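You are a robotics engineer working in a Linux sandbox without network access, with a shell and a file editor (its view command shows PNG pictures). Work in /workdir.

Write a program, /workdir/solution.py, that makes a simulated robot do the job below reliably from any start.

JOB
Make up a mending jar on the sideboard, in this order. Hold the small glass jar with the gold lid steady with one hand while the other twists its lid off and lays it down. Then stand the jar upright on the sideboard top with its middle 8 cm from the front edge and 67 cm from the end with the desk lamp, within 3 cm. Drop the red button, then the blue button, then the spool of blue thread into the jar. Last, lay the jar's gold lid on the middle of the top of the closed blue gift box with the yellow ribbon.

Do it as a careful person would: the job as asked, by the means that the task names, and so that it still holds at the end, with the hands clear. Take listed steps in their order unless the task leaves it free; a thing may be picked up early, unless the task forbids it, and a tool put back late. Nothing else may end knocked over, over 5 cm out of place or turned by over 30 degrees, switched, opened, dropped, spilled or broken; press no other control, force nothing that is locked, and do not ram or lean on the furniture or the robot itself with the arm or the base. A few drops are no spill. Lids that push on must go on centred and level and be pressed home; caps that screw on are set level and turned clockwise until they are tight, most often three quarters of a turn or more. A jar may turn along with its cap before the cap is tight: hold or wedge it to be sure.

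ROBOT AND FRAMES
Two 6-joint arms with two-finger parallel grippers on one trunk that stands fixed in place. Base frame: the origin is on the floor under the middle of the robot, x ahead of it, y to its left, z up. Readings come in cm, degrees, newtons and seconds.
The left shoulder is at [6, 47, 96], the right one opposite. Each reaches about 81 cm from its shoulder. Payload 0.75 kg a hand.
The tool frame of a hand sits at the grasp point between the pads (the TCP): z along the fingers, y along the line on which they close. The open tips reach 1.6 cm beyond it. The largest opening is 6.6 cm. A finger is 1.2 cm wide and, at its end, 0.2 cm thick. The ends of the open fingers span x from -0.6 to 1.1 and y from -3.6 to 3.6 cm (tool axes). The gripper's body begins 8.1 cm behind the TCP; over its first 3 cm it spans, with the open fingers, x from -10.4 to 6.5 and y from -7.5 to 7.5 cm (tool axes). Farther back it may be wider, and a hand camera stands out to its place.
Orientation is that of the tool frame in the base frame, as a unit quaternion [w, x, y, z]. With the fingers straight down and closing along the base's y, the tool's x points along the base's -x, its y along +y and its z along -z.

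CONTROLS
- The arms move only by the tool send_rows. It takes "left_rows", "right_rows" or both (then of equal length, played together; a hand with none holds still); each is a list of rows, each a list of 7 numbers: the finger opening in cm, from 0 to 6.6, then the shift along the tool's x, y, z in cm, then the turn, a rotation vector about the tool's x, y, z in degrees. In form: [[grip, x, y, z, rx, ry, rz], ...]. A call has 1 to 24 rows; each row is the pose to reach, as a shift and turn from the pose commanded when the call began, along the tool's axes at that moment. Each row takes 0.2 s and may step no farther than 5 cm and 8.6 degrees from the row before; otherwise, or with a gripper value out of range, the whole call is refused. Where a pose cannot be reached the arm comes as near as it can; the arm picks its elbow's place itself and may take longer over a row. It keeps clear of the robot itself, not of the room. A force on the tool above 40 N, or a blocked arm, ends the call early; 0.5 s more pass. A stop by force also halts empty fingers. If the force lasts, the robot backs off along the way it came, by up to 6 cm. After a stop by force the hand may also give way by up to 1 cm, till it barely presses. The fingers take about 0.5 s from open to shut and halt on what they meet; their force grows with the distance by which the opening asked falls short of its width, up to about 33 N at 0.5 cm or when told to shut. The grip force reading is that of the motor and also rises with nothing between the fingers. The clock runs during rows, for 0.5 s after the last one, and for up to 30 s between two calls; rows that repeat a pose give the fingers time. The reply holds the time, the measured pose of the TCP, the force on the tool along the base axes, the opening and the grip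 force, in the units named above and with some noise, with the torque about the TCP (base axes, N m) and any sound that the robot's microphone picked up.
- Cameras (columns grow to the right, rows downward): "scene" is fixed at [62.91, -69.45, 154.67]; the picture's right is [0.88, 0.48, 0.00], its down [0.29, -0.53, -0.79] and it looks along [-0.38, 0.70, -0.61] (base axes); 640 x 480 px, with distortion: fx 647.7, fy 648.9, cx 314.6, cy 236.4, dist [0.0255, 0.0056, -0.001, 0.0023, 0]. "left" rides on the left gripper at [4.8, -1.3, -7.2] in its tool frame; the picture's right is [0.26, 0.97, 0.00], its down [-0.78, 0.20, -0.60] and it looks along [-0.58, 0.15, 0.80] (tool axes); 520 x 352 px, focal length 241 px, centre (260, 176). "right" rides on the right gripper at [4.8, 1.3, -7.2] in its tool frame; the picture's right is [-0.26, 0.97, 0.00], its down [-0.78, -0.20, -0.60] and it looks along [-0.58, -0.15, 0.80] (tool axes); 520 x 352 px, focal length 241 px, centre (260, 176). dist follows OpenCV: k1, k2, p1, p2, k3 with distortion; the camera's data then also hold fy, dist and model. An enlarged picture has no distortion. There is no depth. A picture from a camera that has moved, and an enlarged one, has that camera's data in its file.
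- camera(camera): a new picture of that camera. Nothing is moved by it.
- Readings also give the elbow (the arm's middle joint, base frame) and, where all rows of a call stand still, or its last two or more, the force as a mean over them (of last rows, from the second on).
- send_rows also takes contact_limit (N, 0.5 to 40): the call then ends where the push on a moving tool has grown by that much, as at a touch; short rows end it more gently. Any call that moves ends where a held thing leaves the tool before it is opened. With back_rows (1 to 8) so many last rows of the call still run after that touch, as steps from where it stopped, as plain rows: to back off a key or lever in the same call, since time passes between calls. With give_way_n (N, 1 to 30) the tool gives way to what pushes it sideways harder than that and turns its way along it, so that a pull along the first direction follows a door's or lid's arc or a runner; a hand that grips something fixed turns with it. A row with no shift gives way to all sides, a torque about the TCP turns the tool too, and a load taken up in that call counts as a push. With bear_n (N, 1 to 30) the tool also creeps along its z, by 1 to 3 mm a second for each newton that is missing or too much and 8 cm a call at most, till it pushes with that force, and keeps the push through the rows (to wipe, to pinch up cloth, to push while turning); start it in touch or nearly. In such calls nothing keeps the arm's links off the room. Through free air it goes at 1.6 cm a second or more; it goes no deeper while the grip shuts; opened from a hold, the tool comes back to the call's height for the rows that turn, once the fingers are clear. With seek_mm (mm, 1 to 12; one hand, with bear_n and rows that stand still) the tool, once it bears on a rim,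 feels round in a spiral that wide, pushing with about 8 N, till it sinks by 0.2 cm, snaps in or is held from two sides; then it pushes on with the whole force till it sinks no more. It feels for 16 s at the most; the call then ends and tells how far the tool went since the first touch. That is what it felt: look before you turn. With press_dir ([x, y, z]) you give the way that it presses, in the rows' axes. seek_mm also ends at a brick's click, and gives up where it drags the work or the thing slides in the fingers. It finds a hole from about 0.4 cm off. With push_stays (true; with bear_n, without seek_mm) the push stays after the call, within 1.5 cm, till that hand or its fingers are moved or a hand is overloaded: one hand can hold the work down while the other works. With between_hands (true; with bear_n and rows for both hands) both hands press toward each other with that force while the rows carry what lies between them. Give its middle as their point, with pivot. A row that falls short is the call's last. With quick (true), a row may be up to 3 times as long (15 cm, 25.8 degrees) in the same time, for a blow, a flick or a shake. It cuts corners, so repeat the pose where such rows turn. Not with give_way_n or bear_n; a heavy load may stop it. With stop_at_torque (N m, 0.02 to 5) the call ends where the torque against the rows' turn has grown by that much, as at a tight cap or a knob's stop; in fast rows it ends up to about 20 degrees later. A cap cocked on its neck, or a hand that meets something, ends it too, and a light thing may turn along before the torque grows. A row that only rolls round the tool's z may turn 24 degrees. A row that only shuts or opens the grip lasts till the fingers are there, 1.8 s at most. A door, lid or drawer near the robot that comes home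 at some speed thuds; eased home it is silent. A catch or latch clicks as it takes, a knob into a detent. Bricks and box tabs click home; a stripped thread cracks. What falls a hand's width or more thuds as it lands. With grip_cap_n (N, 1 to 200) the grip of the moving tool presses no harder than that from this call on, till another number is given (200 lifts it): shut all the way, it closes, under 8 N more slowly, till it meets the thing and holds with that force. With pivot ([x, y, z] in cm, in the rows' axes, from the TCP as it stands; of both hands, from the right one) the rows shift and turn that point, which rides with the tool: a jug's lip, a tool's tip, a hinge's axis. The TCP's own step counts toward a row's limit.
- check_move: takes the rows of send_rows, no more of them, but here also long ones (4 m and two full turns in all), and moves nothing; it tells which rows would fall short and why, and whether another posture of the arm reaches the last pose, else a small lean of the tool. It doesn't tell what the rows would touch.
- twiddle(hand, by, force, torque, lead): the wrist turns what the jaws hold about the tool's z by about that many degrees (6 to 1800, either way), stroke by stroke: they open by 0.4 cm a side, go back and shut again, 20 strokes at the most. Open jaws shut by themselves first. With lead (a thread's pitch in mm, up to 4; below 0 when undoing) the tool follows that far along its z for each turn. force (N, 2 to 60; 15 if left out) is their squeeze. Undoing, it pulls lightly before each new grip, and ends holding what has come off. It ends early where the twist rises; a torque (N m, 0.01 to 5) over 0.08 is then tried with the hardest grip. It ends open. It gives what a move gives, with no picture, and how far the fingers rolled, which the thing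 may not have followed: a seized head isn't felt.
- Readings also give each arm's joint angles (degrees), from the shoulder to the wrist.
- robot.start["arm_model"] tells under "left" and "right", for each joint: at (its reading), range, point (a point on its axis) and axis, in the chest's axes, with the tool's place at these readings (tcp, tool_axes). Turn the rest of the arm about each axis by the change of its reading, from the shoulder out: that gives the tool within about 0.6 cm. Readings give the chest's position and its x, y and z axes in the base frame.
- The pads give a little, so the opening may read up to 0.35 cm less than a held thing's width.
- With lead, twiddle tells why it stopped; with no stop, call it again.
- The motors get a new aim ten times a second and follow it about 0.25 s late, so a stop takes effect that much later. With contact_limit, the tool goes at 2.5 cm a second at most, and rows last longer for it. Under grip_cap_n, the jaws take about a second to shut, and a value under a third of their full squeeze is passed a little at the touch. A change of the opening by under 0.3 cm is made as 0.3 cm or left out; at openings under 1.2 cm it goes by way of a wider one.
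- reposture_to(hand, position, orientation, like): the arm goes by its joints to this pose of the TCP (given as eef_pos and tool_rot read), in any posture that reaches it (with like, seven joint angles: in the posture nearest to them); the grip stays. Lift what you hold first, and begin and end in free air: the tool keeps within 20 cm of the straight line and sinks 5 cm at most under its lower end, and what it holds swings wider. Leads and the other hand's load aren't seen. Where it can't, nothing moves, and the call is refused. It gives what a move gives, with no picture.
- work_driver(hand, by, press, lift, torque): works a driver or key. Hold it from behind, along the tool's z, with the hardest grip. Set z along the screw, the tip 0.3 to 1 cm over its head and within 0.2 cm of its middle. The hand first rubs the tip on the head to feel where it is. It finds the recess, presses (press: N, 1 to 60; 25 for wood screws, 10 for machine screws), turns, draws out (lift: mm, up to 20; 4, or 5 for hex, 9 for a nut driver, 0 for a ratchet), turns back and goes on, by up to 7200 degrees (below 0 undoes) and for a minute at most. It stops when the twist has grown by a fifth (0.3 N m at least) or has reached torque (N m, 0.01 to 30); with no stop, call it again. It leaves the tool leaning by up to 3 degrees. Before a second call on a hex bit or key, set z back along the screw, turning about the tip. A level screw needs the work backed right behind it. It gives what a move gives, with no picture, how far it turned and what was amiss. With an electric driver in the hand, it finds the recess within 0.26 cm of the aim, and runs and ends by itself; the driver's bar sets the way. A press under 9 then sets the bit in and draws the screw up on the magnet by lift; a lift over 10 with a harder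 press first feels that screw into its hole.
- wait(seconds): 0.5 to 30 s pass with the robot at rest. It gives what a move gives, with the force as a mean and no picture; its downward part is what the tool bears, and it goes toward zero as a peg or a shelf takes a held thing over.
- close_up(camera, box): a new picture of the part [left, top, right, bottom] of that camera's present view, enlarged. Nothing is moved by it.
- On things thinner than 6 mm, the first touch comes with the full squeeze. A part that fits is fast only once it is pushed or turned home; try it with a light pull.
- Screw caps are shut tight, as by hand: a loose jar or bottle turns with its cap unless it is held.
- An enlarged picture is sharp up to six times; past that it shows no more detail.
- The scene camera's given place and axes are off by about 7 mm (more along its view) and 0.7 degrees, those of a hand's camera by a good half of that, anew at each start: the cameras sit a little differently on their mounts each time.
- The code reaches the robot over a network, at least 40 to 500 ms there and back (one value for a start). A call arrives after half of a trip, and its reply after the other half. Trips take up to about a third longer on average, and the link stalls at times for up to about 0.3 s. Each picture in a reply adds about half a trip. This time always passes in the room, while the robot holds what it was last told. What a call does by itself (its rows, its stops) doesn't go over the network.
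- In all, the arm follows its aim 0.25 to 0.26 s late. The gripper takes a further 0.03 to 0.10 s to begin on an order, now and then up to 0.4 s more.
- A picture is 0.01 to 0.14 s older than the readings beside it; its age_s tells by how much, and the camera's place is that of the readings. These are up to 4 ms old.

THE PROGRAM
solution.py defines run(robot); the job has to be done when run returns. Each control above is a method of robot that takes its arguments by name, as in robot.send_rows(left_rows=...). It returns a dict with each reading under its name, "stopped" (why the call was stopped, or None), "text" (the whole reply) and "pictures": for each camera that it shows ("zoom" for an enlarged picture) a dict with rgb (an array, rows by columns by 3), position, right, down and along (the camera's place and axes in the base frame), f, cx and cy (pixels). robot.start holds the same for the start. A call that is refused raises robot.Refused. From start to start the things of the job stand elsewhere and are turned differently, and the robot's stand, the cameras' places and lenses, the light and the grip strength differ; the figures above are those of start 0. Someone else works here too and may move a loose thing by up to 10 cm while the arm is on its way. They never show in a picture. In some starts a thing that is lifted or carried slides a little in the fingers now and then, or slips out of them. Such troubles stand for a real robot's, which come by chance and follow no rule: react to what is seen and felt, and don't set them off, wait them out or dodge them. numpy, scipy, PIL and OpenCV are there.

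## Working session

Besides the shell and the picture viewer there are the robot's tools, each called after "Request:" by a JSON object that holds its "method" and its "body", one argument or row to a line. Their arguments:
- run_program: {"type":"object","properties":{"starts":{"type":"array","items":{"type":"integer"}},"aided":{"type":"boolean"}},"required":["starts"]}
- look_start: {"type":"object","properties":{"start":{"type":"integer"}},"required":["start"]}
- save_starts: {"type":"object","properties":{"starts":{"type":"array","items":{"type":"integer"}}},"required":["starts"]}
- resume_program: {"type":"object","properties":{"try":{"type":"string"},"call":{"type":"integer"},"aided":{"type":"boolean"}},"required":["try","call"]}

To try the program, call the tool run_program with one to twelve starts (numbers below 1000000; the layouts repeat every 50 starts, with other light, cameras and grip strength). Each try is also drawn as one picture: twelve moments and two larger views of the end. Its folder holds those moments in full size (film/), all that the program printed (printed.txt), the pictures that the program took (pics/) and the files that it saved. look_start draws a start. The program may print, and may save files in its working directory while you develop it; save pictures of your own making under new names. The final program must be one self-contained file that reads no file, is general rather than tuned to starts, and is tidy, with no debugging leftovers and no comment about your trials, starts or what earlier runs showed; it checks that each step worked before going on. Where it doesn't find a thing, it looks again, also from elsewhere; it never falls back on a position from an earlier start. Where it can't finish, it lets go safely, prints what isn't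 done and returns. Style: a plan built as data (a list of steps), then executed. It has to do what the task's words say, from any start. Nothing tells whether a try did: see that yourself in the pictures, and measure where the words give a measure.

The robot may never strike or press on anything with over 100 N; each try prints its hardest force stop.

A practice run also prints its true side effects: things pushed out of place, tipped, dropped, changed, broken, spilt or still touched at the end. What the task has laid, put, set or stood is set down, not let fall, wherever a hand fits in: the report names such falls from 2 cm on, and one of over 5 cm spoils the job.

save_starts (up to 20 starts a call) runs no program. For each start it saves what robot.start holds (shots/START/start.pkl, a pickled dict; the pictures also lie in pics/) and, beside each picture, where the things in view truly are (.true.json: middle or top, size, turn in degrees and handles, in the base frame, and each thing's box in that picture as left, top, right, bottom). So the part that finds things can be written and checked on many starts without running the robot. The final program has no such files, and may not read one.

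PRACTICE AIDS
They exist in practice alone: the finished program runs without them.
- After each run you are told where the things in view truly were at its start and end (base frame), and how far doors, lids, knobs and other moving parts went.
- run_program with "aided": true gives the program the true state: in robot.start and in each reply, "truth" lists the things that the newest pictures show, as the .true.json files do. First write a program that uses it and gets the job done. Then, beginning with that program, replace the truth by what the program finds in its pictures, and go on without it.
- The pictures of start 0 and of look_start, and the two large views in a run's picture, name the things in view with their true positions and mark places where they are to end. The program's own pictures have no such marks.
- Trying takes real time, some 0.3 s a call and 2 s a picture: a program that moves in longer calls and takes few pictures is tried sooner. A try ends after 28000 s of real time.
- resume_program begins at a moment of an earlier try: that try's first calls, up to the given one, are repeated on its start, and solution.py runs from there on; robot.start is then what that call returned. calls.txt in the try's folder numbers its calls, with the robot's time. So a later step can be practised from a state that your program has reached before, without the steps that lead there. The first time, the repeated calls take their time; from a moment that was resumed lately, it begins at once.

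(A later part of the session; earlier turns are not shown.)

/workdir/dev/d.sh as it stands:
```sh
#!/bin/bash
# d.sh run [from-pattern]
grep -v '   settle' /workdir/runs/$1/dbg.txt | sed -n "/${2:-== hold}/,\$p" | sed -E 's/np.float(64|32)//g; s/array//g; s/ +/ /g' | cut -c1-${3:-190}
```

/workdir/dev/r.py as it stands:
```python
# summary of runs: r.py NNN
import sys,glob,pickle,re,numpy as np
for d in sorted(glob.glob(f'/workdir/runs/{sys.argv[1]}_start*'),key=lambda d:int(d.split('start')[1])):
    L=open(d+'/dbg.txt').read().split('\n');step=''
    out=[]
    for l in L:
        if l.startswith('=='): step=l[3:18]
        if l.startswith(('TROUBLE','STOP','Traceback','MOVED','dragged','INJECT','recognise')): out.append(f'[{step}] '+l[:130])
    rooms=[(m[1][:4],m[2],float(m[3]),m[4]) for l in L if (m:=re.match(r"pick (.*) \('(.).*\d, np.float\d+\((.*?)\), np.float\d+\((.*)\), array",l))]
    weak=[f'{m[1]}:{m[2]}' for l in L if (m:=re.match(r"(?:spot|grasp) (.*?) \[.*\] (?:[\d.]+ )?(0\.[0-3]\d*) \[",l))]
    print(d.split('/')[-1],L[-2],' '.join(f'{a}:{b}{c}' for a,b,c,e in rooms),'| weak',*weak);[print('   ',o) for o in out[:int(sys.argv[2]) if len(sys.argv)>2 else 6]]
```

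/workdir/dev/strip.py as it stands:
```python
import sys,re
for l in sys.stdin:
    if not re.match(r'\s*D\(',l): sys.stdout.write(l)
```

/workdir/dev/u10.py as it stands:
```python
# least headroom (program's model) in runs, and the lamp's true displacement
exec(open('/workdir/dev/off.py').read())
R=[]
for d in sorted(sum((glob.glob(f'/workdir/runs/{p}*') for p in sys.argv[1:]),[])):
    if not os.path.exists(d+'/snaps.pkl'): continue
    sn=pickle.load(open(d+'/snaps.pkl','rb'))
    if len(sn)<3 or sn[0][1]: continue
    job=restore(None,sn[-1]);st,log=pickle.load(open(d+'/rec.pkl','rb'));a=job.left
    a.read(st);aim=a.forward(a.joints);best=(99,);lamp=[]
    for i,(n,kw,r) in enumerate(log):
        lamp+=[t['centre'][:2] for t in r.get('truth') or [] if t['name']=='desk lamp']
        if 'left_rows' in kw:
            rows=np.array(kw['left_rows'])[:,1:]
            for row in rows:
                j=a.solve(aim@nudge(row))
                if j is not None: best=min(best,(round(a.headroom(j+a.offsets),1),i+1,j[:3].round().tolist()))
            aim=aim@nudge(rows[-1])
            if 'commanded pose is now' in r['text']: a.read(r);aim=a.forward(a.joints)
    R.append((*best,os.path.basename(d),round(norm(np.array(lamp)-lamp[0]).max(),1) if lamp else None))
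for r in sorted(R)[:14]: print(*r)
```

Request:
{"method": "run_program", "body": {
  "starts": [264,114,463,303,250,251,255,256,260,261],
  "aided": true
}}

```text
start 264: the program ran to its end; ended at 614 s after 363 calls; force stops 0; side effects: none; picture: runs/050_start264/film.png
truly, at the start (base frame, cm): small honey jar middle [45.0, 13.0, 95.5], turned -90.0 degrees; sideboard top top [49.8, -4.0, 80.0], turned -90.0 degrees; coat button middle [55.0, 8.8, 80.2], turned -142.0 degrees; jar small top [45.0, 13.0, 92.7], turned -90.0 degrees; coat button middle [31.7, -14.2, 80.2], turned 97.0 degrees; thread spool middle [36.0, -8.1, 82.1], turned 66.0 degrees; small honey jar lid middle [45.0, 13.0, 98.2], turned -90.0 degrees; gift box lid middle [45.0, 13.0, 89.7], turned -90.0 degrees; fifty pence till key middle [41.0, -46.4, 93.4], slid to -0.0 (shut 0.0, open 0.4); one pound fifty till key middle [41.0, -52.0, 93.4], slid to -0.0 (shut 0.0, open 0.4); twenty pence till key middle [41.0, -40.8, 93.4], slid to -0.0 (shut 0.0, open 0.4); clear till key middle [41.0, -57.6, 93.4], slid to -0.0 (shut 0.0, open 0.4); cash till key middle [41.0, -63.2, 93.4], slid to -0.0 (shut 0.0, open 0.4); shop till middle [48.0, -52.0, 90.2], turned -90.0 degrees; till drawer middle [42.6, -52.0, 83.2], slid to 0.0 (shut 0.0, open 15.0); gift box middle [45.0, 13.0, 84.8], turned -90.0 degrees
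truly, at the end (base frame, cm): small honey jar middle [36.9, -1.2, 83.2], turned -73.0 degrees; sideboard top top [49.8, -4.0, 80.0], turned -90.0 degrees; coat button middle [37.0, -0.9, 80.6], turned -165.0 degrees; jar small top [36.9, -1.2, 80.4], turned -73.0 degrees; coat button middle [37.0, -1.5, 81.1], turned 102.0 degrees; thread spool middle [36.8, -1.7, 83.5], turned 73.0 degrees; small honey jar lid middle [45.2, 12.6, 92.9], turned 175.0 degrees; gift box lid middle [45.0, 13.0, 89.7], turned -90.0 degrees; twenty pence till key middle [41.0, -40.8, 93.4], slid to -0.0 (shut 0.0, open 0.4); fifty pence till key middle [41.0, -46.4, 93.4], slid to -0.0 (shut 0.0, open 0.4); one pound fifty till key middle [41.0, -52.0, 93.4], slid to -0.0 (shut 0.0, open 0.4); coin middle [34.0, -28.0, 80.1], turned -90.0 degrees; coin middle [36.0, -24.0, 80.1], turned -90.0 degrees; coin middle [34.0, -20.0, 80.1], turned -90.0 degrees; coin middle [36.0, -16.0, 80.1], turned -90.0 degrees
truly, parts that move: fifty pence till key slides from 0 (shut) to 4 (open) mm: -0 at the start, -0 to -0 on the way, -0 at the end; one pound fifty till key slides from 0 (shut) to 4 (open) mm: -0 at the start, -0 to -0 on the way, -0 at the end; twenty pence till key slides from 0 (shut) to 4 (open) mm: -0 at the start, -0 to -0 on the way, -0 at the end; clear till key slides from 0 (shut) to 4 (open) mm: -0 at the start, -0 to -0 on the way, -0 at the end; cash till key slides from 0 (shut) to 4 (open) mm: -0 at the start, -0 to -0 on the way, -0 at the end; till drawer slides from 0 (shut) to 150 (open) mm: 0 at the start, 0 to 0 on the way, 0 at the end; desk lamp switch slides from 0 (shut) to 2 (open) mm: -0 at the start, -0 to -0 on the way, -0 at the end; cash box key turns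 from 0 (shut) to 90 (open) degrees: 0 at the start, 0 to 0 on the way, 0 at the end
drop the red button into the jar: the left hand has fallen short
drop the red button into the jar: the left hand has fallen short
drop the red button into the jar: the red button is not where it was

start 114: the program ran to its end; ended at 536 s after 306 calls; force stops 1, the hardest at 40 N; side effects: none; picture: runs/050_start114/film.png
truly, at the start (base frame, cm): small honey jar middle [45.0, 13.0, 95.5], turned -90.0 degrees; sideboard top top [49.8, -4.0, 80.0], turned -90.0 degrees; coat button middle [55.0, 8.8, 80.2], turned -142.0 degrees; jar small top [45.0, 13.0, 92.7], turned -90.0 degrees; coat button middle [31.7, -14.2, 80.2], turned 97.0 degrees; thread spool middle [36.0, -8.1, 82.1], turned 66.0 degrees; small honey jar lid middle [45.0, 13.0, 98.2], turned -90.0 degrees; gift box lid middle [45.0, 13.0, 89.7], turned -90.0 degrees; fifty pence till key middle [41.0, -46.4, 93.4], slid to -0.0 (shut 0.0, open 0.4); one pound fifty till key middle [41.0, -52.0, 93.4], slid to -0.0 (shut 0.0, open 0.4); twenty pence till key middle [41.0, -40.8, 93.4], slid to -0.0 (shut 0.0, open 0.4); clear till key middle [41.0, -57.6, 93.4], slid to -0.0 (shut 0.0, open 0.4); cash till key middle [41.0, -63.2, 93.4], slid to -0.0 (shut 0.0, open 0.4); shop till middle [48.0, -52.0, 90.2], turned -90.0 degrees; till drawer middle [42.6, -52.0, 83.2], slid to 0.0 (shut 0.0, open 15.0); gift box middle [45.0, 13.0, 84.8], turned -90.0 degrees
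truly, at the end (base frame, cm): small honey jar middle [36.9, -1.0, 83.2], turned -99.0 degrees; sideboard top top [49.8, -4.0, 80.0], turned -90.0 degrees; coat button middle [36.9, -1.1, 80.6], turned -131.0 degrees; jar small top [36.9, -1.0, 80.4], turned -99.0 degrees; coat button middle [36.3, -1.7, 81.1], turned 96.0 degrees; thread spool middle [36.9, -1.0, 83.5], turned 66.0 degrees; small honey jar lid middle [45.0, 12.7, 92.9], turned 146.0 degrees; gift box lid middle [45.0, 12.9, 89.7], turned -90.0 degrees; twenty pence till key middle [41.0, -40.8, 93.4], slid to -0.0 (shut 0.0, open 0.4); fifty pence till key middle [41.0, -46.4, 93.4], slid to -0.0 (shut 0.0, open 0.4); one pound fifty till key middle [41.0, -52.0, 93.4], slid to -0.0 (shut 0.0, open 0.4); coin middle [34.0, -28.0, 80.1], turned -90.0 degrees; coin middle [36.0, -24.0, 80.1], turned -90.0 degrees; coin middle [34.0, -20.0, 80.1], turned -90.0 degrees; clear till key middle [41.0, -57.6, 93.4], slid to -0.0 (shut 0.0, open 0.4); coin middle [36.0, -16.0, 80.1], turned -90.0 degrees
truly, parts that move: fifty pence till key slides from 0 (shut) to 4 (open) mm: -0 at the start, -0 to -0 on the way, -0 at the end; one pound fifty till key slides from 0 (shut) to 4 (open) mm: -0 at the start, -0 to -0 on the way, -0 at the end; twenty pence till key slides from 0 (shut) to 4 (open) mm: -0 at the start, -0 to -0 on the way, -0 at the end; clear till key slides from 0 (shut) to 4 (open) mm: -0 at the start, -0 to -0 on the way, -0 at the end; cash till key slides from 0 (shut) to 4 (open) mm: -0 at the start, -0 to -0 on the way, -0 at the end; till drawer slides from 0 (shut) to 150 (open) mm: 0 at the start, 0 to 0 on the way, 0 at the end; cash box key turns from 0 (shut) to 90 (open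) degrees: 0 at the start, 0 to 0 on the way, 0 at the end; cash box lid turns from 0 (shut) to 105 (open) degrees: -0 at the start, -0 to -0 on the way, -0 at the end
drop the red button into the jar: the left hand was stopped on its way
drop the red button into the jar: the red button has been moved

start 463: the program ran to its end; ended at 622 s after 309 calls; force stops 1, the hardest at 40 N; side effects: none; picture: runs/050_start463/film.png
truly, at the start (base frame, cm): small honey jar middle [40.0, 8.0, 95.5], turned -90.0 degrees; sideboard top top [44.8, -9.0, 80.0], turned -90.0 degrees; coat button middle [51.2, 3.9, 80.2], turned -180.0 degrees; jar small top [40.0, 8.0, 92.7], turned -90.0 degrees; coat button middle [36.1, -13.2, 80.2], turned 41.0 degrees; thread spool middle [26.0, -13.6, 82.1], turned 66.0 degrees; small honey jar lid middle [40.0, 8.0, 98.2], turned -90.0 degrees; gift box lid middle [40.0, 8.0, 89.7], turned -90.0 degrees; twenty pence till key middle [36.0, -45.8, 93.4], slid to -0.0 (shut 0.0, open 0.4); fifty pence till key middle [36.0, -51.4, 93.4], slid to -0.0 (shut 0.0, open 0.4); one pound fifty till key middle [36.0, -57.0, 93.4], slid to -0.0 (shut 0.0, open 0.4); clear till key middle [36.0, -62.6, 93.4], slid to -0.0 (shut 0.0, open 0.4); cash till key middle [36.0, -68.2, 93.4], slid to -0.0 (shut 0.0, open 0.4); shop till middle [43.0, -57.0, 90.2], turned -90.0 degrees; till drawer middle [37.6, -57.0, 83.2], slid to 0.0 (shut 0.0, open 15.0); gift box middle [40.0, 8.0, 84.8], turned -90.0 degrees
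truly, at the end (base frame, cm): small honey jar middle [32.1, -6.1, 83.2], turned -115.0 degrees; sideboard top top [44.8, -9.0, 80.0], turned -90.0 degrees; coat button middle [32.1, -6.3, 80.6], turned -78.0 degrees; jar small top [32.1, -6.1, 80.4], turned -115.0 degrees; coat button middle [32.1, -6.2, 81.1], turned 40.0 degrees; thread spool middle [32.0, -6.2, 83.5], turned 64.0 degrees; small honey jar lid middle [40.2, 8.1, 92.9], turned 104.0 degrees; gift box lid middle [40.0, 8.0, 89.7], turned -90.0 degrees; twenty pence till key middle [36.0, -45.8, 93.4], slid to -0.0 (shut 0.0, open 0.4); fifty pence till key middle [36.0, -51.4, 93.4], slid to -0.0 (shut 0.0, open 0.4); coin middle [29.0, -33.0, 80.1], turned -90.0 degrees; coin middle [29.0, -25.0, 80.1], turned -90.0 degrees; coin middle [31.0, -29.0, 80.1], turned -90.0 degrees; coin middle [31.0, -21.0, 80.1], turned -90.0 degrees; cash box key middle [43.9, -18.1, 83.6], turned to 0.0 degrees (shut 0.0, open 90.0); desk lamp middle [44.6, 49.8, 102.8], turned -95.0 degrees
truly, parts that move: twenty pence till key slides from 0 (shut) to 4 (open) mm: -0 at the start, -0 to -0 on the way, -0 at the end; fifty pence till key slides from 0 (shut) to 4 (open) mm: -0 at the start, -0 to -0 on the way, -0 at the end; one pound fifty till key slides from 0 (shut) to 4 (open) mm: -0 at the start, -0 to -0 on the way, -0 at the end; clear till key slides from 0 (shut) to 4 (open) mm: -0 at the start, -0 to -0 on the way, -0 at the end; cash till key slides from 0 (shut) to 4 (open) mm: -0 at the start, -0 to -0 on the way, -0 at the end; till drawer slides from 0 (shut) to 150 (open) mm: 0 at the start, 0 to 0 on the way, 0 at the end; cash box key turns from 0 (shut) to 90 (open) degrees: 0 at the start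, 0 to 0 on the way, 0 at the end; desk lamp switch slides from 0 (shut) to 2 (open) mm: -0 at the start, -0 to -0 on the way, -0 at the end
drop the red button into the jar: the left hand was stopped on its way
drop the red button into the jar: the red button is not where it was

start 303: the simulator could not run this start; take another

start 250: the program ran to its end; ended at 446 s after 299 calls; force stops 0; side effects: none; picture: runs/050_start250/film.png
truly, at the start (base frame, cm): small honey jar middle [50.0, 13.0, 95.5], turned -90.0 degrees; sideboard top top [54.8, -4.0, 80.0], turned -90.0 degrees; coat button middle [35.6, -0.2, 80.2], turned 148.0 degrees; jar small top [50.0, 13.0, 92.7], turned -90.0 degrees; coat button middle [41.6, -7.3, 80.2], turned 0.0 degrees; thread spool middle [45.6, -16.4, 82.1], turned 152.0 degrees; small honey jar lid middle [50.0, 13.0, 98.2], turned -90.0 degrees; gift box lid middle [50.0, 13.0, 89.7], turned -90.0 degrees; coin middle [41.0, -16.0, 80.1], turned -90.0 degrees; coin middle [39.0, -20.0, 80.1], turned -90.0 degrees; gift box middle [50.0, 13.0, 84.8], turned -90.0 degrees; coin middle [41.0, -24.0, 80.1], turned -90.0 degrees; coin middle [39.0, -28.0, 80.1], turned -90.0 degrees; twenty pence till key middle [46.0, -40.8, 93.4], slid to -0.0 (shut 0.0, open 0.4); cash box key middle [53.9, -13.1, 83.6], turned to 0.0 degrees (shut 0.0, open 90.0)
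truly, at the end (base frame, cm): small honey jar middle [42.5, -0.4, 83.2], turned -60.0 degrees; sideboard top top [54.8, -4.0, 80.0], turned -90.0 degrees; jar small top [42.5, -0.4, 80.4], turned -60.0 degrees; thread spool middle [42.6, 0.1, 83.5], turned 154.0 degrees; small honey jar lid middle [50.0, 12.8, 92.9], turned 61.0 degrees; gift box lid middle [50.0, 12.9, 89.7], turned -90.0 degrees; twenty pence till key middle [46.0, -40.8, 93.4], slid to -0.0 (shut 0.0, open 0.4); fifty pence till key middle [46.0, -46.4, 93.4], slid to -0.0 (shut 0.0, open 0.4); one pound fifty till key middle [46.0, -52.0, 93.4], slid to -0.0 (shut 0.0, open 0.4); coin middle [39.0, -28.0, 80.1], turned -90.0 degrees; coin middle [39.0, -20.0, 80.1], turned -90.0 degrees; coin middle [41.0, -24.0, 80.1], turned -90.0 degrees; clear till key middle [46.0, -57.6, 93.4], slid to -0.0 (shut 0.0, open 0.4)
truly, parts that move: twenty pence till key slides from 0 (shut) to 4 (open) mm: -0 at the start, -0 to -0 on the way, -0 at the end; cash box key turns from 0 (shut) to 90 (open) degrees: 0 at the start, 0 to 0 on the way, 0 at the end; fifty pence till key slides from 0 (shut) to 4 (open) mm: -0 at the start, -0 to -0 on the way, -0 at the end; one pound fifty till key slides from 0 (shut) to 4 (open) mm: -0 at the start, -0 to -0 on the way, -0 at the end; clear till key slides from 0 (shut) to 4 (open) mm: -0 at the start, -0 to -0 on the way, -0 at the end; desk lamp switch slides from 0 (shut) to 2 (open) mm: -0 at the start, -0 to -0 on the way, -0 at the end; cash box lid turns from 0 (shut) to 105 (open) degrees: -0 at the start, -0 to -0 on the way, -0 at the end; top sideboard drawer slides from 0 (shut) to 308 (open) mm: 0 at the start, 0 to 0 on the way, 0 at the end

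start 251: the program ran to its end; ended at 472 s after 323 calls; force stops 0; side effects: none; picture: runs/050_start251/film.png
truly, at the start (base frame, cm): small honey jar middle [45.0, 13.0, 95.5], turned -90.0 degrees; sideboard top top [49.8, -4.0, 80.0], turned -90.0 degrees; coat button middle [30.5, 1.2, 80.2], turned 31.0 degrees; jar small top [45.0, 13.0, 92.7], turned -90.0 degrees; coat button middle [45.9, 0.6, 80.2], turned -23.0 degrees; thread spool middle [42.6, -16.1, 82.1], turned 51.0 degrees; small honey jar lid middle [45.0, 13.0, 98.2], turned -90.0 degrees; gift box lid middle [45.0, 13.0, 89.7], turned -90.0 degrees; fifty pence till key middle [41.0, -46.4, 93.4], slid to -0.0 (shut 0.0, open 0.4); one pound fifty till key middle [41.0, -52.0, 93.4], slid to -0.0 (shut 0.0, open 0.4); twenty pence till key middle [41.0, -40.8, 93.4], slid to -0.0 (shut 0.0, open 0.4); clear till key middle [41.0, -57.6, 93.4], slid to -0.0 (shut 0.0, open 0.4); shop till middle [48.0, -52.0, 90.2], turned -90.0 degrees; till drawer middle [42.6, -52.0, 83.2], slid to 0.0 (shut 0.0, open 15.0); gift box middle [45.0, 13.0, 84.8], turned -90.0 degrees; coin middle [34.0, -28.0, 80.1], turned -90.0 degrees
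truly, at the end (base frame, cm): small honey jar middle [36.7, -1.2, 83.2], turned -101.0 degrees; sideboard top top [49.8, -4.0, 80.0], turned -90.0 degrees; jar small top [36.7, -1.2, 80.4], turned -101.0 degrees; coat button middle [36.6, -0.9, 81.1], turned -32.0 degrees; thread spool middle [36.6, -1.7, 83.5], turned 70.0 degrees; small honey jar lid middle [45.4, 13.0, 92.9], turned 61.0 degrees; gift box lid middle [45.0, 13.0, 89.7], turned -90.0 degrees; twenty pence till key middle [41.0, -40.8, 93.4], slid to -0.0 (shut 0.0, open 0.4); fifty pence till key middle [41.0, -46.4, 93.4], slid to -0.0 (shut 0.0, open 0.4); one pound fifty till key middle [41.0, -52.0, 93.4], slid to -0.0 (shut 0.0, open 0.4); coin middle [34.0, -28.0, 80.1], turned -90.0 degrees; coin middle [36.0, -24.0, 80.1], turned -90.0 degrees; coin middle [34.0, -20.0, 80.1], turned -90.0 degrees; coin middle [36.0, -16.0, 80.1], turned -90.0 degrees
truly, parts that move: fifty pence till key slides from 0 (shut) to 4 (open) mm: -0 at the start, -0 to -0 on the way, -0 at the end; one pound fifty till key slides from 0 (shut) to 4 (open) mm: -0 at the start, -0 to -0 on the way, -0 at the end; twenty pence till key slides from 0 (shut) to 4 (open) mm: -0 at the start, -0 to -0 on the way, -0 at the end; clear till key slides from 0 (shut) to 4 (open) mm: -0 at the start, -0 to -0 on the way, -0 at the end; till drawer slides from 0 (shut) to 150 (open) mm: 0 at the start, 0 to 0 on the way, 0 at the end; desk lamp switch slides from 0 (shut) to 2 (open) mm: -0 at the start, -0 to -0 on the way, -0 at the end; cash box key turns from 0 (shut) to 90 (open) degrees: 0 at the start, 0 to 0 on the way, 0 at the end; cash box lid turns from 0 (shut) to 105 (open) degrees: -0 at the start, -0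 to -0 on the way, -0 at the end

start 255: the program ran to its end; ended at 405 s after 275 calls; force stops 0; side effects: none; picture: runs/050_start255/film.png
truly, at the start (base frame, cm): small honey jar middle [45.0, 3.0, 95.5], turned -90.0 degrees; sideboard top top [49.8, -14.0, 80.0], turned -90.0 degrees; coat button middle [46.5, -10.9, 80.2], turned 71.0 degrees; jar small top [45.0, 3.0, 92.7], turned -90.0 degrees; coat button middle [30.8, -15.4, 80.2], turned 48.0 degrees; thread spool middle [44.2, -20.3, 82.1], turned 78.0 degrees; small honey jar lid middle [45.0, 3.0, 98.2], turned -90.0 degrees; gift box lid middle [45.0, 3.0, 89.7], turned -90.0 degrees; desk lamp middle [50.1, 44.0, 102.8], turned -90.0 degrees; coin middle [36.0, -26.0, 80.1], turned -90.0 degrees; cash box key middle [48.9, -23.1, 83.6], turned to 0.0 degrees (shut 0.0, open 90.0); coin middle [34.0, -30.0, 80.1], turned -90.0 degrees; cash box lid middle [57.8, -23.0, 87.6], turned to -0.0 degrees (shut 0.0, open 105.0); coin middle [36.0, -34.0, 80.1], turned -90.0 degrees; twenty pence till key middle [41.0, -50.8, 93.4], slid to -0.0 (shut 0.0, open 0.4); gift box middle [45.0, 3.0, 84.8], turned -90.0 degrees
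truly, at the end (base frame, cm): small honey jar middle [36.8, -11.0, 83.2], turned -109.0 degrees; sideboard top top [49.8, -14.0, 80.0], turned -90.0 degrees; jar small top [36.8, -11.0, 80.4], turned -109.0 degrees; coat button middle [37.6, -11.5, 81.1], turned 48.0 degrees; thread spool middle [36.5, -11.3, 83.5], turned 142.0 degrees; small honey jar lid middle [45.1, 3.3, 92.9], turned 10.0 degrees; gift box lid middle [45.0, 3.0, 89.7], turned -90.0 degrees; twenty pence till key middle [41.0, -50.8, 93.4], slid to -0.0 (shut 0.0, open 0.4); coin middle [34.0, -30.0, 80.1], turned -90.0 degrees; coin middle [34.0, -38.0, 80.1], turned -90.0 degrees; coin middle [36.0, -34.0, 80.1], turned -90.0 degrees; fifty pence till key middle [41.0, -56.4, 93.4], slid to -0.0 (shut 0.0, open 0.4); coin middle [36.0, -26.0, 80.1], turned -90.0 degrees
truly, parts that move: cash box key turns from 0 (shut) to 90 (open) degrees: 0 at the start, 0 to 0 on the way, 0 at the end; cash box lid turns from 0 (shut) to 105 (open) degrees: -0 at the start, -0 to -0 on the way, -0 at the end; twenty pence till key slides from 0 (shut) to 4 (open) mm: -0 at the start, -0 to -0 on the way, -0 at the end; fifty pence till key slides from 0 (shut) to 4 (open) mm: -0 at the start, -0 to -0 on the way, -0 at the end; one pound fifty till key slides from 0 (shut) to 4 (open) mm: -0 at the start, -0 to -0 on the way, -0 at the end; desk lamp switch slides from 0 (shut) to 2 (open) mm: -0 at the start, -0 to -0 on the way, -0 at the end; top sideboard drawer slides from 0 (shut) to 308 (open) mm: 0 at the start, 0 to 0 on the way, 0 at the end

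start 256: the program ran to its end; ended at 470 s after 257 calls; force stops 0; side effects: none; picture: runs/050_start256/film.png
truly, at the start (base frame, cm): small honey jar middle [50.0, 13.0, 95.5], turned -90.0 degrees; coat button middle [51.8, -6.0, 80.2], turned 94.0 degrees; jar small top [50.0, 13.0, 92.7], turned -90.0 degrees; coat button middle [51.0, -17.0, 80.2], turned -169.0 degrees; thread spool middle [39.3, -12.4, 82.1], turned 49.0 degrees; small honey jar lid middle [50.0, 13.0, 98.2], turned -90.0 degrees; gift box lid middle [50.0, 13.0, 89.7], turned -90.0 degrees; fifty pence till key middle [46.0, -46.4, 93.4], slid to -0.0 (shut 0.0, open 0.4); one pound fifty till key middle [46.0, -52.0, 93.4], slid to -0.0 (shut 0.0, open 0.4); twenty pence till key middle [46.0, -40.8, 93.4], slid to -0.0 (shut 0.0, open 0.4); clear till key middle [46.0, -57.6, 93.4], slid to -0.0 (shut 0.0, open 0.4); cash till key middle [46.0, -63.2, 93.4], slid to -0.0 (shut 0.0, open 0.4); shop till middle [53.0, -52.0, 90.2], turned -90.0 degrees; till drawer middle [47.6, -52.0, 83.2], slid to 0.0 (shut 0.0, open 15.0); gift box middle [50.0, 13.0, 84.8], turned -90.0 degrees; coin middle [39.0, -28.0, 80.1], turned -90.0 degrees
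truly, at the end (base frame, cm): small honey jar middle [42.1, -1.1, 83.2], turned -71.0 degrees; sideboard top top [54.8, -4.0, 80.0], turned -90.0 degrees; coat button middle [42.1, -1.2, 80.6], turned 104.0 degrees; jar small top [42.1, -1.1, 80.4], turned -71.0 degrees; coat button middle [42.4, -1.1, 81.1], turned -149.0 degrees; thread spool middle [42.2, -1.4, 83.5], turned 45.0 degrees; small honey jar lid middle [50.1, 12.7, 92.9], turned 171.0 degrees; gift box lid middle [50.1, 12.8, 89.7], turned -90.0 degrees; twenty pence till key middle [46.0, -40.8, 93.4], slid to -0.0 (shut 0.0, open 0.4); fifty pence till key middle [46.0, -46.4, 93.4], slid to -0.0 (shut 0.0, open 0.4); one pound fifty till key middle [46.0, -52.0, 93.4], slid to -0.0 (shut 0.0, open 0.4); coin middle [39.0, -28.0, 80.1], turned -90.0 degrees; coin middle [39.0, -20.0, 80.1], turned -90.0 degrees; coin middle [41.0, -24.0, 80.1], turned -90.0 degrees
truly, parts that move: fifty pence till key slides from 0 (shut) to 4 (open) mm: -0 at the start, -0 to -0 on the way, -0 at the end; one pound fifty till key slides from 0 (shut) to 4 (open) mm: -0 at the start, -0 to -0 on the way, -0 at the end; twenty pence till key slides from 0 (shut) to 4 (open) mm: -0 at the start, -0 to -0 on the way, -0 at the end; clear till key slides from 0 (shut) to 4 (open) mm: -0 at the start, -0 to -0 on the way, -0 at the end; cash till key slides from 0 (shut) to 4 (open) mm: -0 at the start, -0 to -0 on the way, -0 at the end; till drawer slides from 0 (shut) to 150 (open) mm: 0 at the start, 0 to 0 on the way, 0 at the end; desk lamp switch slides from 0 (shut) to 2 (open) mm: -0 at the start, -0 to -0 on the way, -0 at the end; cash box key turns from 0 (shut) to 90 (open) degrees: 0 at the start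, 0 to 0 on the way, 0 at the end

start 260: the program ran to its end; ended at 448 s after 294 calls; force stops 0; side effects: none; picture: runs/050_start260/film.png
truly, at the start (base frame, cm): small honey jar middle [40.0, 18.0, 95.5], turned -90.0 degrees; sideboard top top [44.8, 1.0, 80.0], turned -90.0 degrees; coat button middle [37.8, -1.9, 80.2], turned 127.0 degrees; jar small top [40.0, 18.0, 92.7], turned -90.0 degrees; coat button middle [25.5, 1.1, 80.2], turned 75.0 degrees; thread spool middle [38.4, -9.4, 82.1], turned 136.0 degrees; small honey jar lid middle [40.0, 18.0, 98.2], turned -90.0 degrees; gift box lid middle [40.0, 18.0, 89.7], turned -90.0 degrees; one pound fifty till key middle [36.0, -47.0, 93.4], slid to -0.0 (shut 0.0, open 0.4); clear till key middle [36.0, -52.6, 93.4], slid to -0.0 (shut 0.0, open 0.4); fifty pence till key middle [36.0, -41.4, 93.4], slid to -0.0 (shut 0.0, open 0.4); cash till key middle [36.0, -58.2, 93.4], slid to -0.0 (shut 0.0, open 0.4); twenty pence till key middle [36.0, -35.8, 93.4], slid to -0.0 (shut 0.0, open 0.4); shop till middle [43.0, -47.0, 90.2], turned -90.0 degrees; till drawer middle [37.6, -47.0, 83.2], slid to 0.0 (shut 0.0, open 15.0); gift box middle [40.0, 18.0, 84.8], turned -90.0 degrees
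truly, at the end (base frame, cm): small honey jar middle [31.8, 3.7, 83.2], turned -89.0 degrees; sideboard top top [44.8, 1.0, 80.0], turned -90.0 degrees; coat button middle [31.8, 3.7, 80.6], turned 128.0 degrees; jar small top [31.8, 3.7, 80.4], turned -89.0 degrees; coat button middle [31.8, 3.6, 81.1], turned 86.0 degrees; thread spool middle [31.7, 3.4, 83.5], turned 147.0 degrees; small honey jar lid middle [40.2, 17.8, 92.9], turned 90.0 degrees; gift box lid middle [40.1, 17.9, 89.7], turned -90.0 degrees; twenty pence till key middle [36.0, -35.8, 93.4], slid to -0.0 (shut 0.0, open 0.4); fifty pence till key middle [36.0, -41.4, 93.4], slid to -0.0 (shut 0.0, open 0.4); one pound fifty till key middle [36.0, -47.0, 93.4], slid to -0.0 (shut 0.0, open 0.4); clear till key middle [36.0, -52.6, 93.4], slid to -0.0 (shut 0.0, open 0.4); coin middle [29.0, -23.0, 80.1], turned -90.0 degrees; coin middle [31.0, -19.0, 80.1], turned -90.0 degrees; till drawer middle [37.6, -47.0, 83.2], slid to 0.0 (shut 0.0, open 15.0); coin middle [29.0, -15.0, 80.1], turned -90.0 degrees
truly, parts that move: one pound fifty till key slides from 0 (shut) to 4 (open) mm: -0 at the start, -0 to -0 on the way, -0 at the end; clear till key slides from 0 (shut) to 4 (open) mm: -0 at the start, -0 to -0 on the way, -0 at the end; fifty pence till key slides from 0 (shut) to 4 (open) mm: -0 at the start, -0 to -0 on the way, -0 at the end; cash till key slides from 0 (shut) to 4 (open) mm: -0 at the start, -0 to -0 on the way, -0 at the end; twenty pence till key slides from 0 (shut) to 4 (open) mm: -0 at the start, -0 to -0 on the way, -0 at the end; till drawer slides from 0 (shut) to 150 (open) mm: 0 at the start, 0 to 0 on the way, 0 at the end; cash box key turns from 0 (shut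) to 90 (open) degrees: 0 at the start, 0 to 0 on the way, 0 at the end; cash box lid turns from 0 (shut) to 105 (open) degrees: -0 at the start, -0 to -0 on the way, -0 at the end

start 261: the program ran to its end; ended at 406 s after 252 calls; force stops 0; side effects: none; picture: runs/050_start261/film.png
truly, at the start (base frame, cm): small honey jar middle [45.0, 13.0, 95.5], turned -90.0 degrees; coat button middle [42.9, -12.1, 80.2], turned 44.0 degrees; jar small top [45.0, 13.0, 92.7], turned -90.0 degrees; coat button middle [33.6, -8.9, 80.2], turned 164.0 degrees; thread spool middle [43.2, -19.1, 82.1], turned 133.0 degrees; small honey jar lid middle [45.0, 13.0, 98.2], turned -90.0 degrees; gift box lid middle [45.0, 13.0, 89.7], turned -90.0 degrees; fifty pence till key middle [41.0, -46.4, 93.4], slid to -0.0 (shut 0.0, open 0.4); one pound fifty till key middle [41.0, -52.0, 93.4], slid to -0.0 (shut 0.0, open 0.4); twenty pence till key middle [41.0, -40.8, 93.4], slid to -0.0 (shut 0.0, open 0.4); clear till key middle [41.0, -57.6, 93.4], slid to -0.0 (shut 0.0, open 0.4); cash till key middle [41.0, -63.2, 93.4], slid to -0.0 (shut 0.0, open 0.4); shop till middle [48.0, -52.0, 90.2], turned -90.0 degrees; till drawer middle [42.6, -52.0, 83.2], slid to 0.0 (shut 0.0, open 15.0); gift box middle [45.0, 13.0, 84.8], turned -90.0 degrees; coin middle [34.0, -28.0, 80.1], turned -90.0 degrees
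truly, at the end (base frame, cm): small honey jar middle [37.0, -1.3, 83.2], turned -107.0 degrees; sideboard top top [49.8, -4.0, 80.0], turned -90.0 degrees; coat button middle [37.4, -1.1, 80.6], turned 94.0 degrees; jar small top [37.0, -1.3, 80.4], turned -107.0 degrees; coat button middle [37.3, -1.1, 81.1], turned 169.0 degrees; thread spool middle [36.6, -1.5, 83.5], turned 154.0 degrees; small honey jar lid middle [45.2, 13.0, 92.9], turned 165.0 degrees; gift box lid middle [45.0, 13.0, 89.7], turned -90.0 degrees; twenty pence till key middle [41.0, -40.8, 93.4], slid to -0.0 (shut 0.0, open 0.4); fifty pence till key middle [41.0, -46.4, 93.4], slid to -0.0 (shut 0.0, open 0.4); one pound fifty till key middle [41.0, -52.0, 93.4], slid to -0.0 (shut 0.0, open 0.4); coin middle [34.0, -28.0, 80.1], turned -90.0 degrees; coin middle [36.0, -24.0, 80.1], turned -90.0 degrees; coin middle [34.0, -20.0, 80.1], turned -90.0 degrees; coin middle [36.0, -16.0, 80.1], turned -90.0 degrees
truly, parts that move: fifty pence till key slides from 0 (shut) to 4 (open) mm: -0 at the start, -0 to -0 on the way, -0 at the end; one pound fifty till key slides from 0 (shut) to 4 (open) mm: -0 at the start, -0 to -0 on the way, -0 at the end; twenty pence till key slides from 0 (shut) to 4 (open) mm: -0 at the start, -0 to -0 on the way, -0 at the end; clear till key slides from 0 (shut) to 4 (open) mm: -0 at the start, -0 to -0 on the way, -0 at the end; cash till key slides from 0 (shut) to 4 (open) mm: -0 at the start, -0 to -0 on the way, -0 at the end; till drawer slides from 0 (shut) to 150 (open) mm: 0 at the start, 0 to 0 on the way, 0 at the end; desk lamp switch slides from 0 (shut) to 2 (open) mm: -0 at the start, -0 to -0 on the way, -0 at the end; cash box key turns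 from 0 (shut) to 90 (open) degrees: 0 at the start, 0 to 0 on the way, 0 at the end
```

```bash
cd /workdir && python3 dev/r.py 050 | cut -c1-200; python3 dev/u10.py 050 | head -4; for r in 264 114 463; do echo "#### $r"; dev/d.sh 050_start$r '== drop the red' 150 | sed '/== drop the blue/,$d' | grep -v '  touch\|travel\|settle' | head -32; done
```

```text
050_start114 cpu 96 calls 306 clos:l1.6 jar:r1.4 red :l1.2 blue:r4.7 spoo:r2.5 lid:r2.8 lid:l1.3 | weak red button:0.38 red button:0.36
    [drop the red bu] STOP 150 send_rows stopped in row 1 (left hand): the force on the tool passed its limit at 40 N (the readings are from after the s
    [drop the red bu] TROUBLE the left hand was stopped on its way 151
    [drop the red bu] TROUBLE the red button has been moved 158
050_start250 cpu 43 calls 299 clos:l1.8 jar:r1.2 red :l1.7 blue:r2.5 spoo:r4.4 lid:r2.2 lid:l1.8 | weak
050_start251 cpu 57 calls 323 blue:r1.4 clos:l1.5 jar:r1.5 red :r1.6 blue:l1.7 spoo:r3.3 lid:r1.6 lid:l1.6 | weak
050_start255 cpu 49 calls 275 red :r1.5 clos:l1.6 jar:r1.5 red :r1.7 blue:r1.7 spoo:r1.6 lid:r1.7 | weak
050_start256 cpu 32 calls 257 clos:l1.8 jar:r1.2 red :r1.6 blue:r1.3 spoo:r2.7 lid:l1.2 | weak
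050_start260 cpu 50 calls 294 clos:l1.6 jar:r1.4 red :l1.5 blue:l1.7 spoo:r1.9 lid:r1.6 lid:l1.9 | weak
050_start261 cpu 40 calls 252 clos:l1.6 jar:r1.3 red :r1.6 blue:r3.5 spoo:r2.4 lid:r2.3 | weak
050_start264 cpu 79 calls 363 clos:l1.8 jar:r1.2 red :l1.6 blue:r4.7 spoo:r2.3 lid:r1.9 lid:l1.9 | weak red button:0.0
    [drop the red bu] TROUBLE the left hand has fallen short 151
    [drop the red bu] TROUBLE the left hand has fallen short 152
    [drop the red bu] TROUBLE the red button is not where it was 157
    [drop the red bu] recognise red button [56.86 19.08 80.  ] [0. 0. 1.] [0.   0.   0.88 0.  ] [([31.7, -14.2], 80.0, 0)]
    [drop the red bu] recognise red button [56.86 19.07 80.  ] [0. 0. 1.] [0.   0.   0.88 0.   0.   1.   0.  ] [([31.7, -14.2], 80.0, 0)]
050_start463 cpu 113 calls 309 clos:l1.6 jar:r1.0 red :l1.8 blue:r1.7 spoo:r2.8 lid:r1.7 | weak red button:0.0 jar:0.3
    [drop the red bu] STOP 146 send_rows stopped in row 2 (left hand): the force on the tool passed its limit at 40 N (the readings are from after the s
    [drop the red bu] TROUBLE the left hand was stopped on its way 147
    [drop the red bu] TROUBLE the red button is not where it was 155
    [drop the red bu] recognise red button [53.13 10.09 80.  ] [0. 0. 1.] [1.   0.89 1.   0.85] [([53.3, 9.9], 80.0, 0), ([36.1, -13.2], 80.0, 0)]
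-0.3 150 [23.0, 50.0, 71.0] 050_start463 0.9
-0.3 197 [8.0, 48.0, 57.0] 050_start264 0.0
0.9 150 [9.0, 63.0, 61.0] 050_start114 0.0
1.0 10 [29.0, 21.0, 57.0] 050_start255 0.0
#### 264
== drop the red button into the jar 132
touch plan ('left', ([-0.22, -0.76, -0.62]), (0.4511777343785326), (0.8039028300176327)) -inf
spot red button [55.37 8.65 80. ] [0.17 0.1 0. ] 0.82 [([55.0, 8.8], 80.0, 0), ([31.7, -14.2], 80.0, 0)]
spot red button [55.44 8.63 80. ] [ 0.06 -0.02 0. ] 0.53 [([55.0, 8.8], 80.0, 0)]
 touch 0.35 [-0.06 -0.25 -0.06]
wiped [ 0.5 0.88 -0.08] [ 1.98 10.85 0. ]
wiped [ 1.08 5. -0.12] [ 1.98 10.85 0. ]
wiped [ 1.88 8.73 -0.16] [ 1.98 10.85 0. ]
TROUBLE the left hand has fallen short 151
== drop the red button into the jar 151
touch plan ('left', ([-0.21, -0.75, -0.63]), (0.5477309015033649), (0.8056813332971478)) -inf
TROUBLE the left hand has fallen short 152
== drop the red button into the jar 152
touch plan ('left', ([-0.21, -0.75, -0.63]), (0.5477309015033649), (0.8056813332971478)) -inf
spot red button [55.44 8.63 80. ] [0. 0. 0.] 0.0 [([56.5, 19.2], 80.0, 0)]
TROUBLE the red button is not where it was 157
== drop the red button into the jar 157
spot jar [37.01 -1.43 80. ] [0.01 0. 0. ] 1.0 [([36.9, -1.2], 80.0, 0)]
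in jar red button 0.0
spot jar [37.05 -1.47 80. ] [ 0.04 -0.04 0. ] 1.0 [([36.9, -1.2], 80.0, 0)]
in jar red button 0.0
spot jar [37.01 -1.43 80. ] [-0.04 0.03 0. ] 0.98 [([36.9, -1.2], 80.0, 0)]
in jar red button 0.0
 level red button [56.86 19.08 80. ] [0. 0. 1.] [0. 0. 0.88 0. ]
 leaning red button [56.88 19.02 79.97] [0.18 0.21 0.96] [0. 0.06 0.92 0. ]
recognise red button [56.86 19.08 80. ] [0. 0. 1.] [0. 0. 0.88 0. ] [([31.7, -14.2], 80.0, 0)]
 level red button [56.86 19.07 80. ] [0. 0. 1.] [0. 0. 0.88 0. 0. 1. 0. ]
 leaning red button [56.87 19.01 79.97] [0.13 0.15 0.98] [0. 0. 0.96 0. 0. 1. 0. ]
recognise red button [56.86 19.07 80. ] [0. 0. 1.] [0. 0. 0.88 0. 0. 1. 0. ] [([31.7, -14.2], 80.0, 0)]
pick red button ('left', ([56.92, 19.4 , 81.71]), (40.0), 4.4, (1.6), (0.94), ([0.11, 0.63, 0.77]))
spot red button [56.88 19.35 80. ] [0.02 0.28 0. ] 0.55 [([56.5, 19.2], 80.0, 0), ([31.7, -14.2], 80.0, 0)]
spot red button [56.87 19.36 80. ] [-0. 0.01 0. ] 0.42 [([56.5, 19.2], 80.0, 0), ([31.7, -14.2], 80.0, 0)]
#### 114
== drop the red button into the jar 131
touch plan ('left', ([-0.21, -0.76, -0.61]), (0.46688396119222375), (0.7983026764430042)) -inf
spot red button [55.45 8.69 80. ] [0.1 0.14 0. ] 0.38 [([55.0, 8.8], 80.0, 0)]
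spot red button [55.4 8.7 80. ] [-0.05 0.01 0. ] 0.36 [([55.0, 8.8], 80.0, 0), ([31.7, -14.2], 80.0, 0)]
 touch 0.35 [ 0.09 -0.09 -0.17]
 touch 0.75 [ 0.11 -0.18 -0.23]
wiped [ 0.02 1.5 -0.08] [-0.12 10.64 0. ]
wiped [ 0.09 5.66 -0.1 ] [-0.12 10.64 0. ]
wiped [ 0. 9.44 -0.13] [-0.12 10.64 0. ]
STOP 150 send_rows stopped in row 1 (left hand): the force on the tool passed its limit at 40 N (the readings are from after the stop); the commanded 
TROUBLE the left hand was stopped on its way 151
== drop the red button into the jar 151
touch plan ('left', ([-0.24, -0.71, -0.66]), (0.680933426024521), (1.1469025613093629)) -inf
spot red button [55.03 19.71 80. ] [-0.37 11.01 0. ] 0.48 [([54.4, 19.8], 80.0, 0), ([31.7, -14.2], 80.0, 0)]
TROUBLE the red button has been moved 158
== drop the red button into the jar 158
pick red button ('left', ([55.08, 19.8 , 81.75]), (24.0), 4.4, (1.2), (0.97), ([0.2 , 0.35, 0.91]))
spot red button [54.8 19.7 80. ] [-0.23 -0.01 0. ] 0.95 [([54.4, 19.8], 80.0, 0), ([31.7, -14.2], 80.0, 0)]
spot red button [54.8 19.85 80. ] [0. 0.16 0. ] 0.75 [([54.4, 19.8], 80.0, 0), ([31.7, -14.2], 80.0, 0)]
 touch 0.35 [ 0.1 0.02 -0. ]
width 2.63 [ 0.06 0.03 -0.1 ]
lift [0.7 0. 2. ] [0. 0. 0. 0.]
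grasp red button [-0.09 0.04 0.48] 0.0 0.58 [55.21 19.6 81.43] [([54.9, 19.9], 81.9, 1), ([31.7, -14.2], 80.0, 0)]
release red button (([37.11, -0.8 , 90.12]), (2.0), (0.29), ([0.14, 0.38, 0.91]))
grasp red button [ 0.17 -0.09 -0.47] 0.0 0.57 [37.09 -0.88 88.36] [([36.9, -1.2], 88.3, 1), ([31.7, -14.2], 80.0, 0)]
spot jar [37.08 -0.92 80. ] [0.08 0.31 0. ] 0.72 [([36.9, -1.0], 80.0, 0)]
spot jar [37.1 -0.98 80. ] [ 0.02 -0.06 0. ] 0.85 [([36.9, -1.0], 80.0, 0)]
in jar red button 0.32
#### 463
== drop the red button into the jar 128
touch plan ('left', ([-0.24, -0.63, -0.74]), (1.6319363877033088), (0.9806097443351773)) -inf
spot red button [51.03 4.48 80. ] [0.1 0.45 0. ] 0.67 [([51.2, 3.9], 80.0, 0), ([36.1, -13.2], 80.0, 0)]
spot red button [51.07 4.52 80. ] [0.04 0.04 0. ] 0.49 [([51.2, 3.9], 80.0, 0), ([36.1, -13.2], 80.0, 0)]
 touch 0.35 [ 0.06 -0.1 -0.13]
 touch 0.75 [ 0.12 -0.22 -0.28]
wiped [ 0.77 0.42 -0.08] [3.63 5.71 0. ]
wiped [ 3.08 3.98 -0.11] [3.63 5.71 0. ]
STOP 146 send_rows stopped in row 2 (left hand): the force on the tool passed its limit at 40 N (the readings are from after the stop); the commanded 
TROUBLE the left hand was stopped on its way 147
== drop the red button into the jar 147
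touch plan ('left', ([-0.14, -0.75, -0.65]), (0.9155652794009106), (0.37663607739463917)) -inf
spot red button [51.07 4.52 80. ] [0. 0. 0.] 0.0 [([53.3, 9.9], 80.0, 0), ([36.1, -13.2], 80.0, 0)]
TROUBLE the red button is not where it was 155
== drop the red button into the jar 155
spot jar [31.72 -6.06 80. ] [-0.01 0.03 0. ] 1.0 [([32.1, -6.1], 80.0, 0)]
in jar red button 0.0
spot jar [31.84 -6.11 80. ] [ 0.12 -0.05 0. ] 1.0 [([32.1, -6.1], 80.0, 0)]
in jar red button 0.0
spot jar [31.78 -5.91 80. ] [-0.06 0.21 0. ] 1.0 [([32.1, -6.1], 80.0, 0)]
in jar red button 0.0
 level red button [53.13 10.09 80. ] [0. 0. 1.] [1. 0.89 1. 0.85]
 leaning red button [53.14 10.1 80.02] [ 0.09 -0.02 1. ] [1. 1. 1. 1.]
recognise red button [53.13 10.09 80. ] [0. 0. 1.] [1. 0.89 1. 0.85] [([53.3, 9.9], 80.0, 0), ([36.1, -13.2], 80.0, 0)]
pick red button ('left', ([53.4 , 10.83, 81.33]), (40.0), 4.4, (1.8), (1.83), ([0., 0., 1.]))
spot red button [53.04 10.19 80. ] [-0.1 0.11 0. ] 0.93 [([53.3, 9.9], 80.0, 0), ([36.1, -13.2], 80.0, 0)]
spot red button [53.07 10.21 80. ] [0.03 0.02 0. ] 0.98 [([53.3, 9.9], 80.0, 0), ([36.1, -13.2], 80.0, 0)]
 touch 0.35 [ 0.09 -0.12 0.26]
width 2.64 [-0. -0.06 0.12]
lift [0. 0. 2.] [0. 0. 0. 0.]
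grasp red button [ 0.06 -0.05 -0.03] 0.0 0.53 [53.18 10.35 81.79] [([53.5, 10.0], 81.8, 0), ([36.1, -13.2], 80.0, 0)]
release red button (([31.02, -5.82, 89.37]), (1.7), (0.83), ([-0.63, 0.11, 0.77]))
```

```bash
cd /workdir; ls; ls src; wc -l src/*.py; cat dev/build.sh
```

```text
__pycache__
dev
pics
runs
shots
solution.py
src
start0
p1_geometry.py
p2_arm.py
p3_vision.py
p4_room.py
p5_survey.py
p6_job.py
p7_hands.py
p8_plan.py
  166 src/p1_geometry.py
  287 src/p2_arm.py
  329 src/p3_vision.py
  102 src/p4_room.py
  124 src/p5_survey.py
  200 src/p6_job.py
  475 src/p7_hands.py
  349 src/p8_plan.py
 2032 total
#!/bin/bash
# build.sh [final | extra files]  -> solution.py
cd /workdir
if [ "$1" = final ]; then cat src/p*.py | python3 dev/strip.py > solution.py; else cat src/p*.py "$@" dev/hook.py > solution.py; fi
python3 -m py_compile solution.py && wc -l solution.py
```

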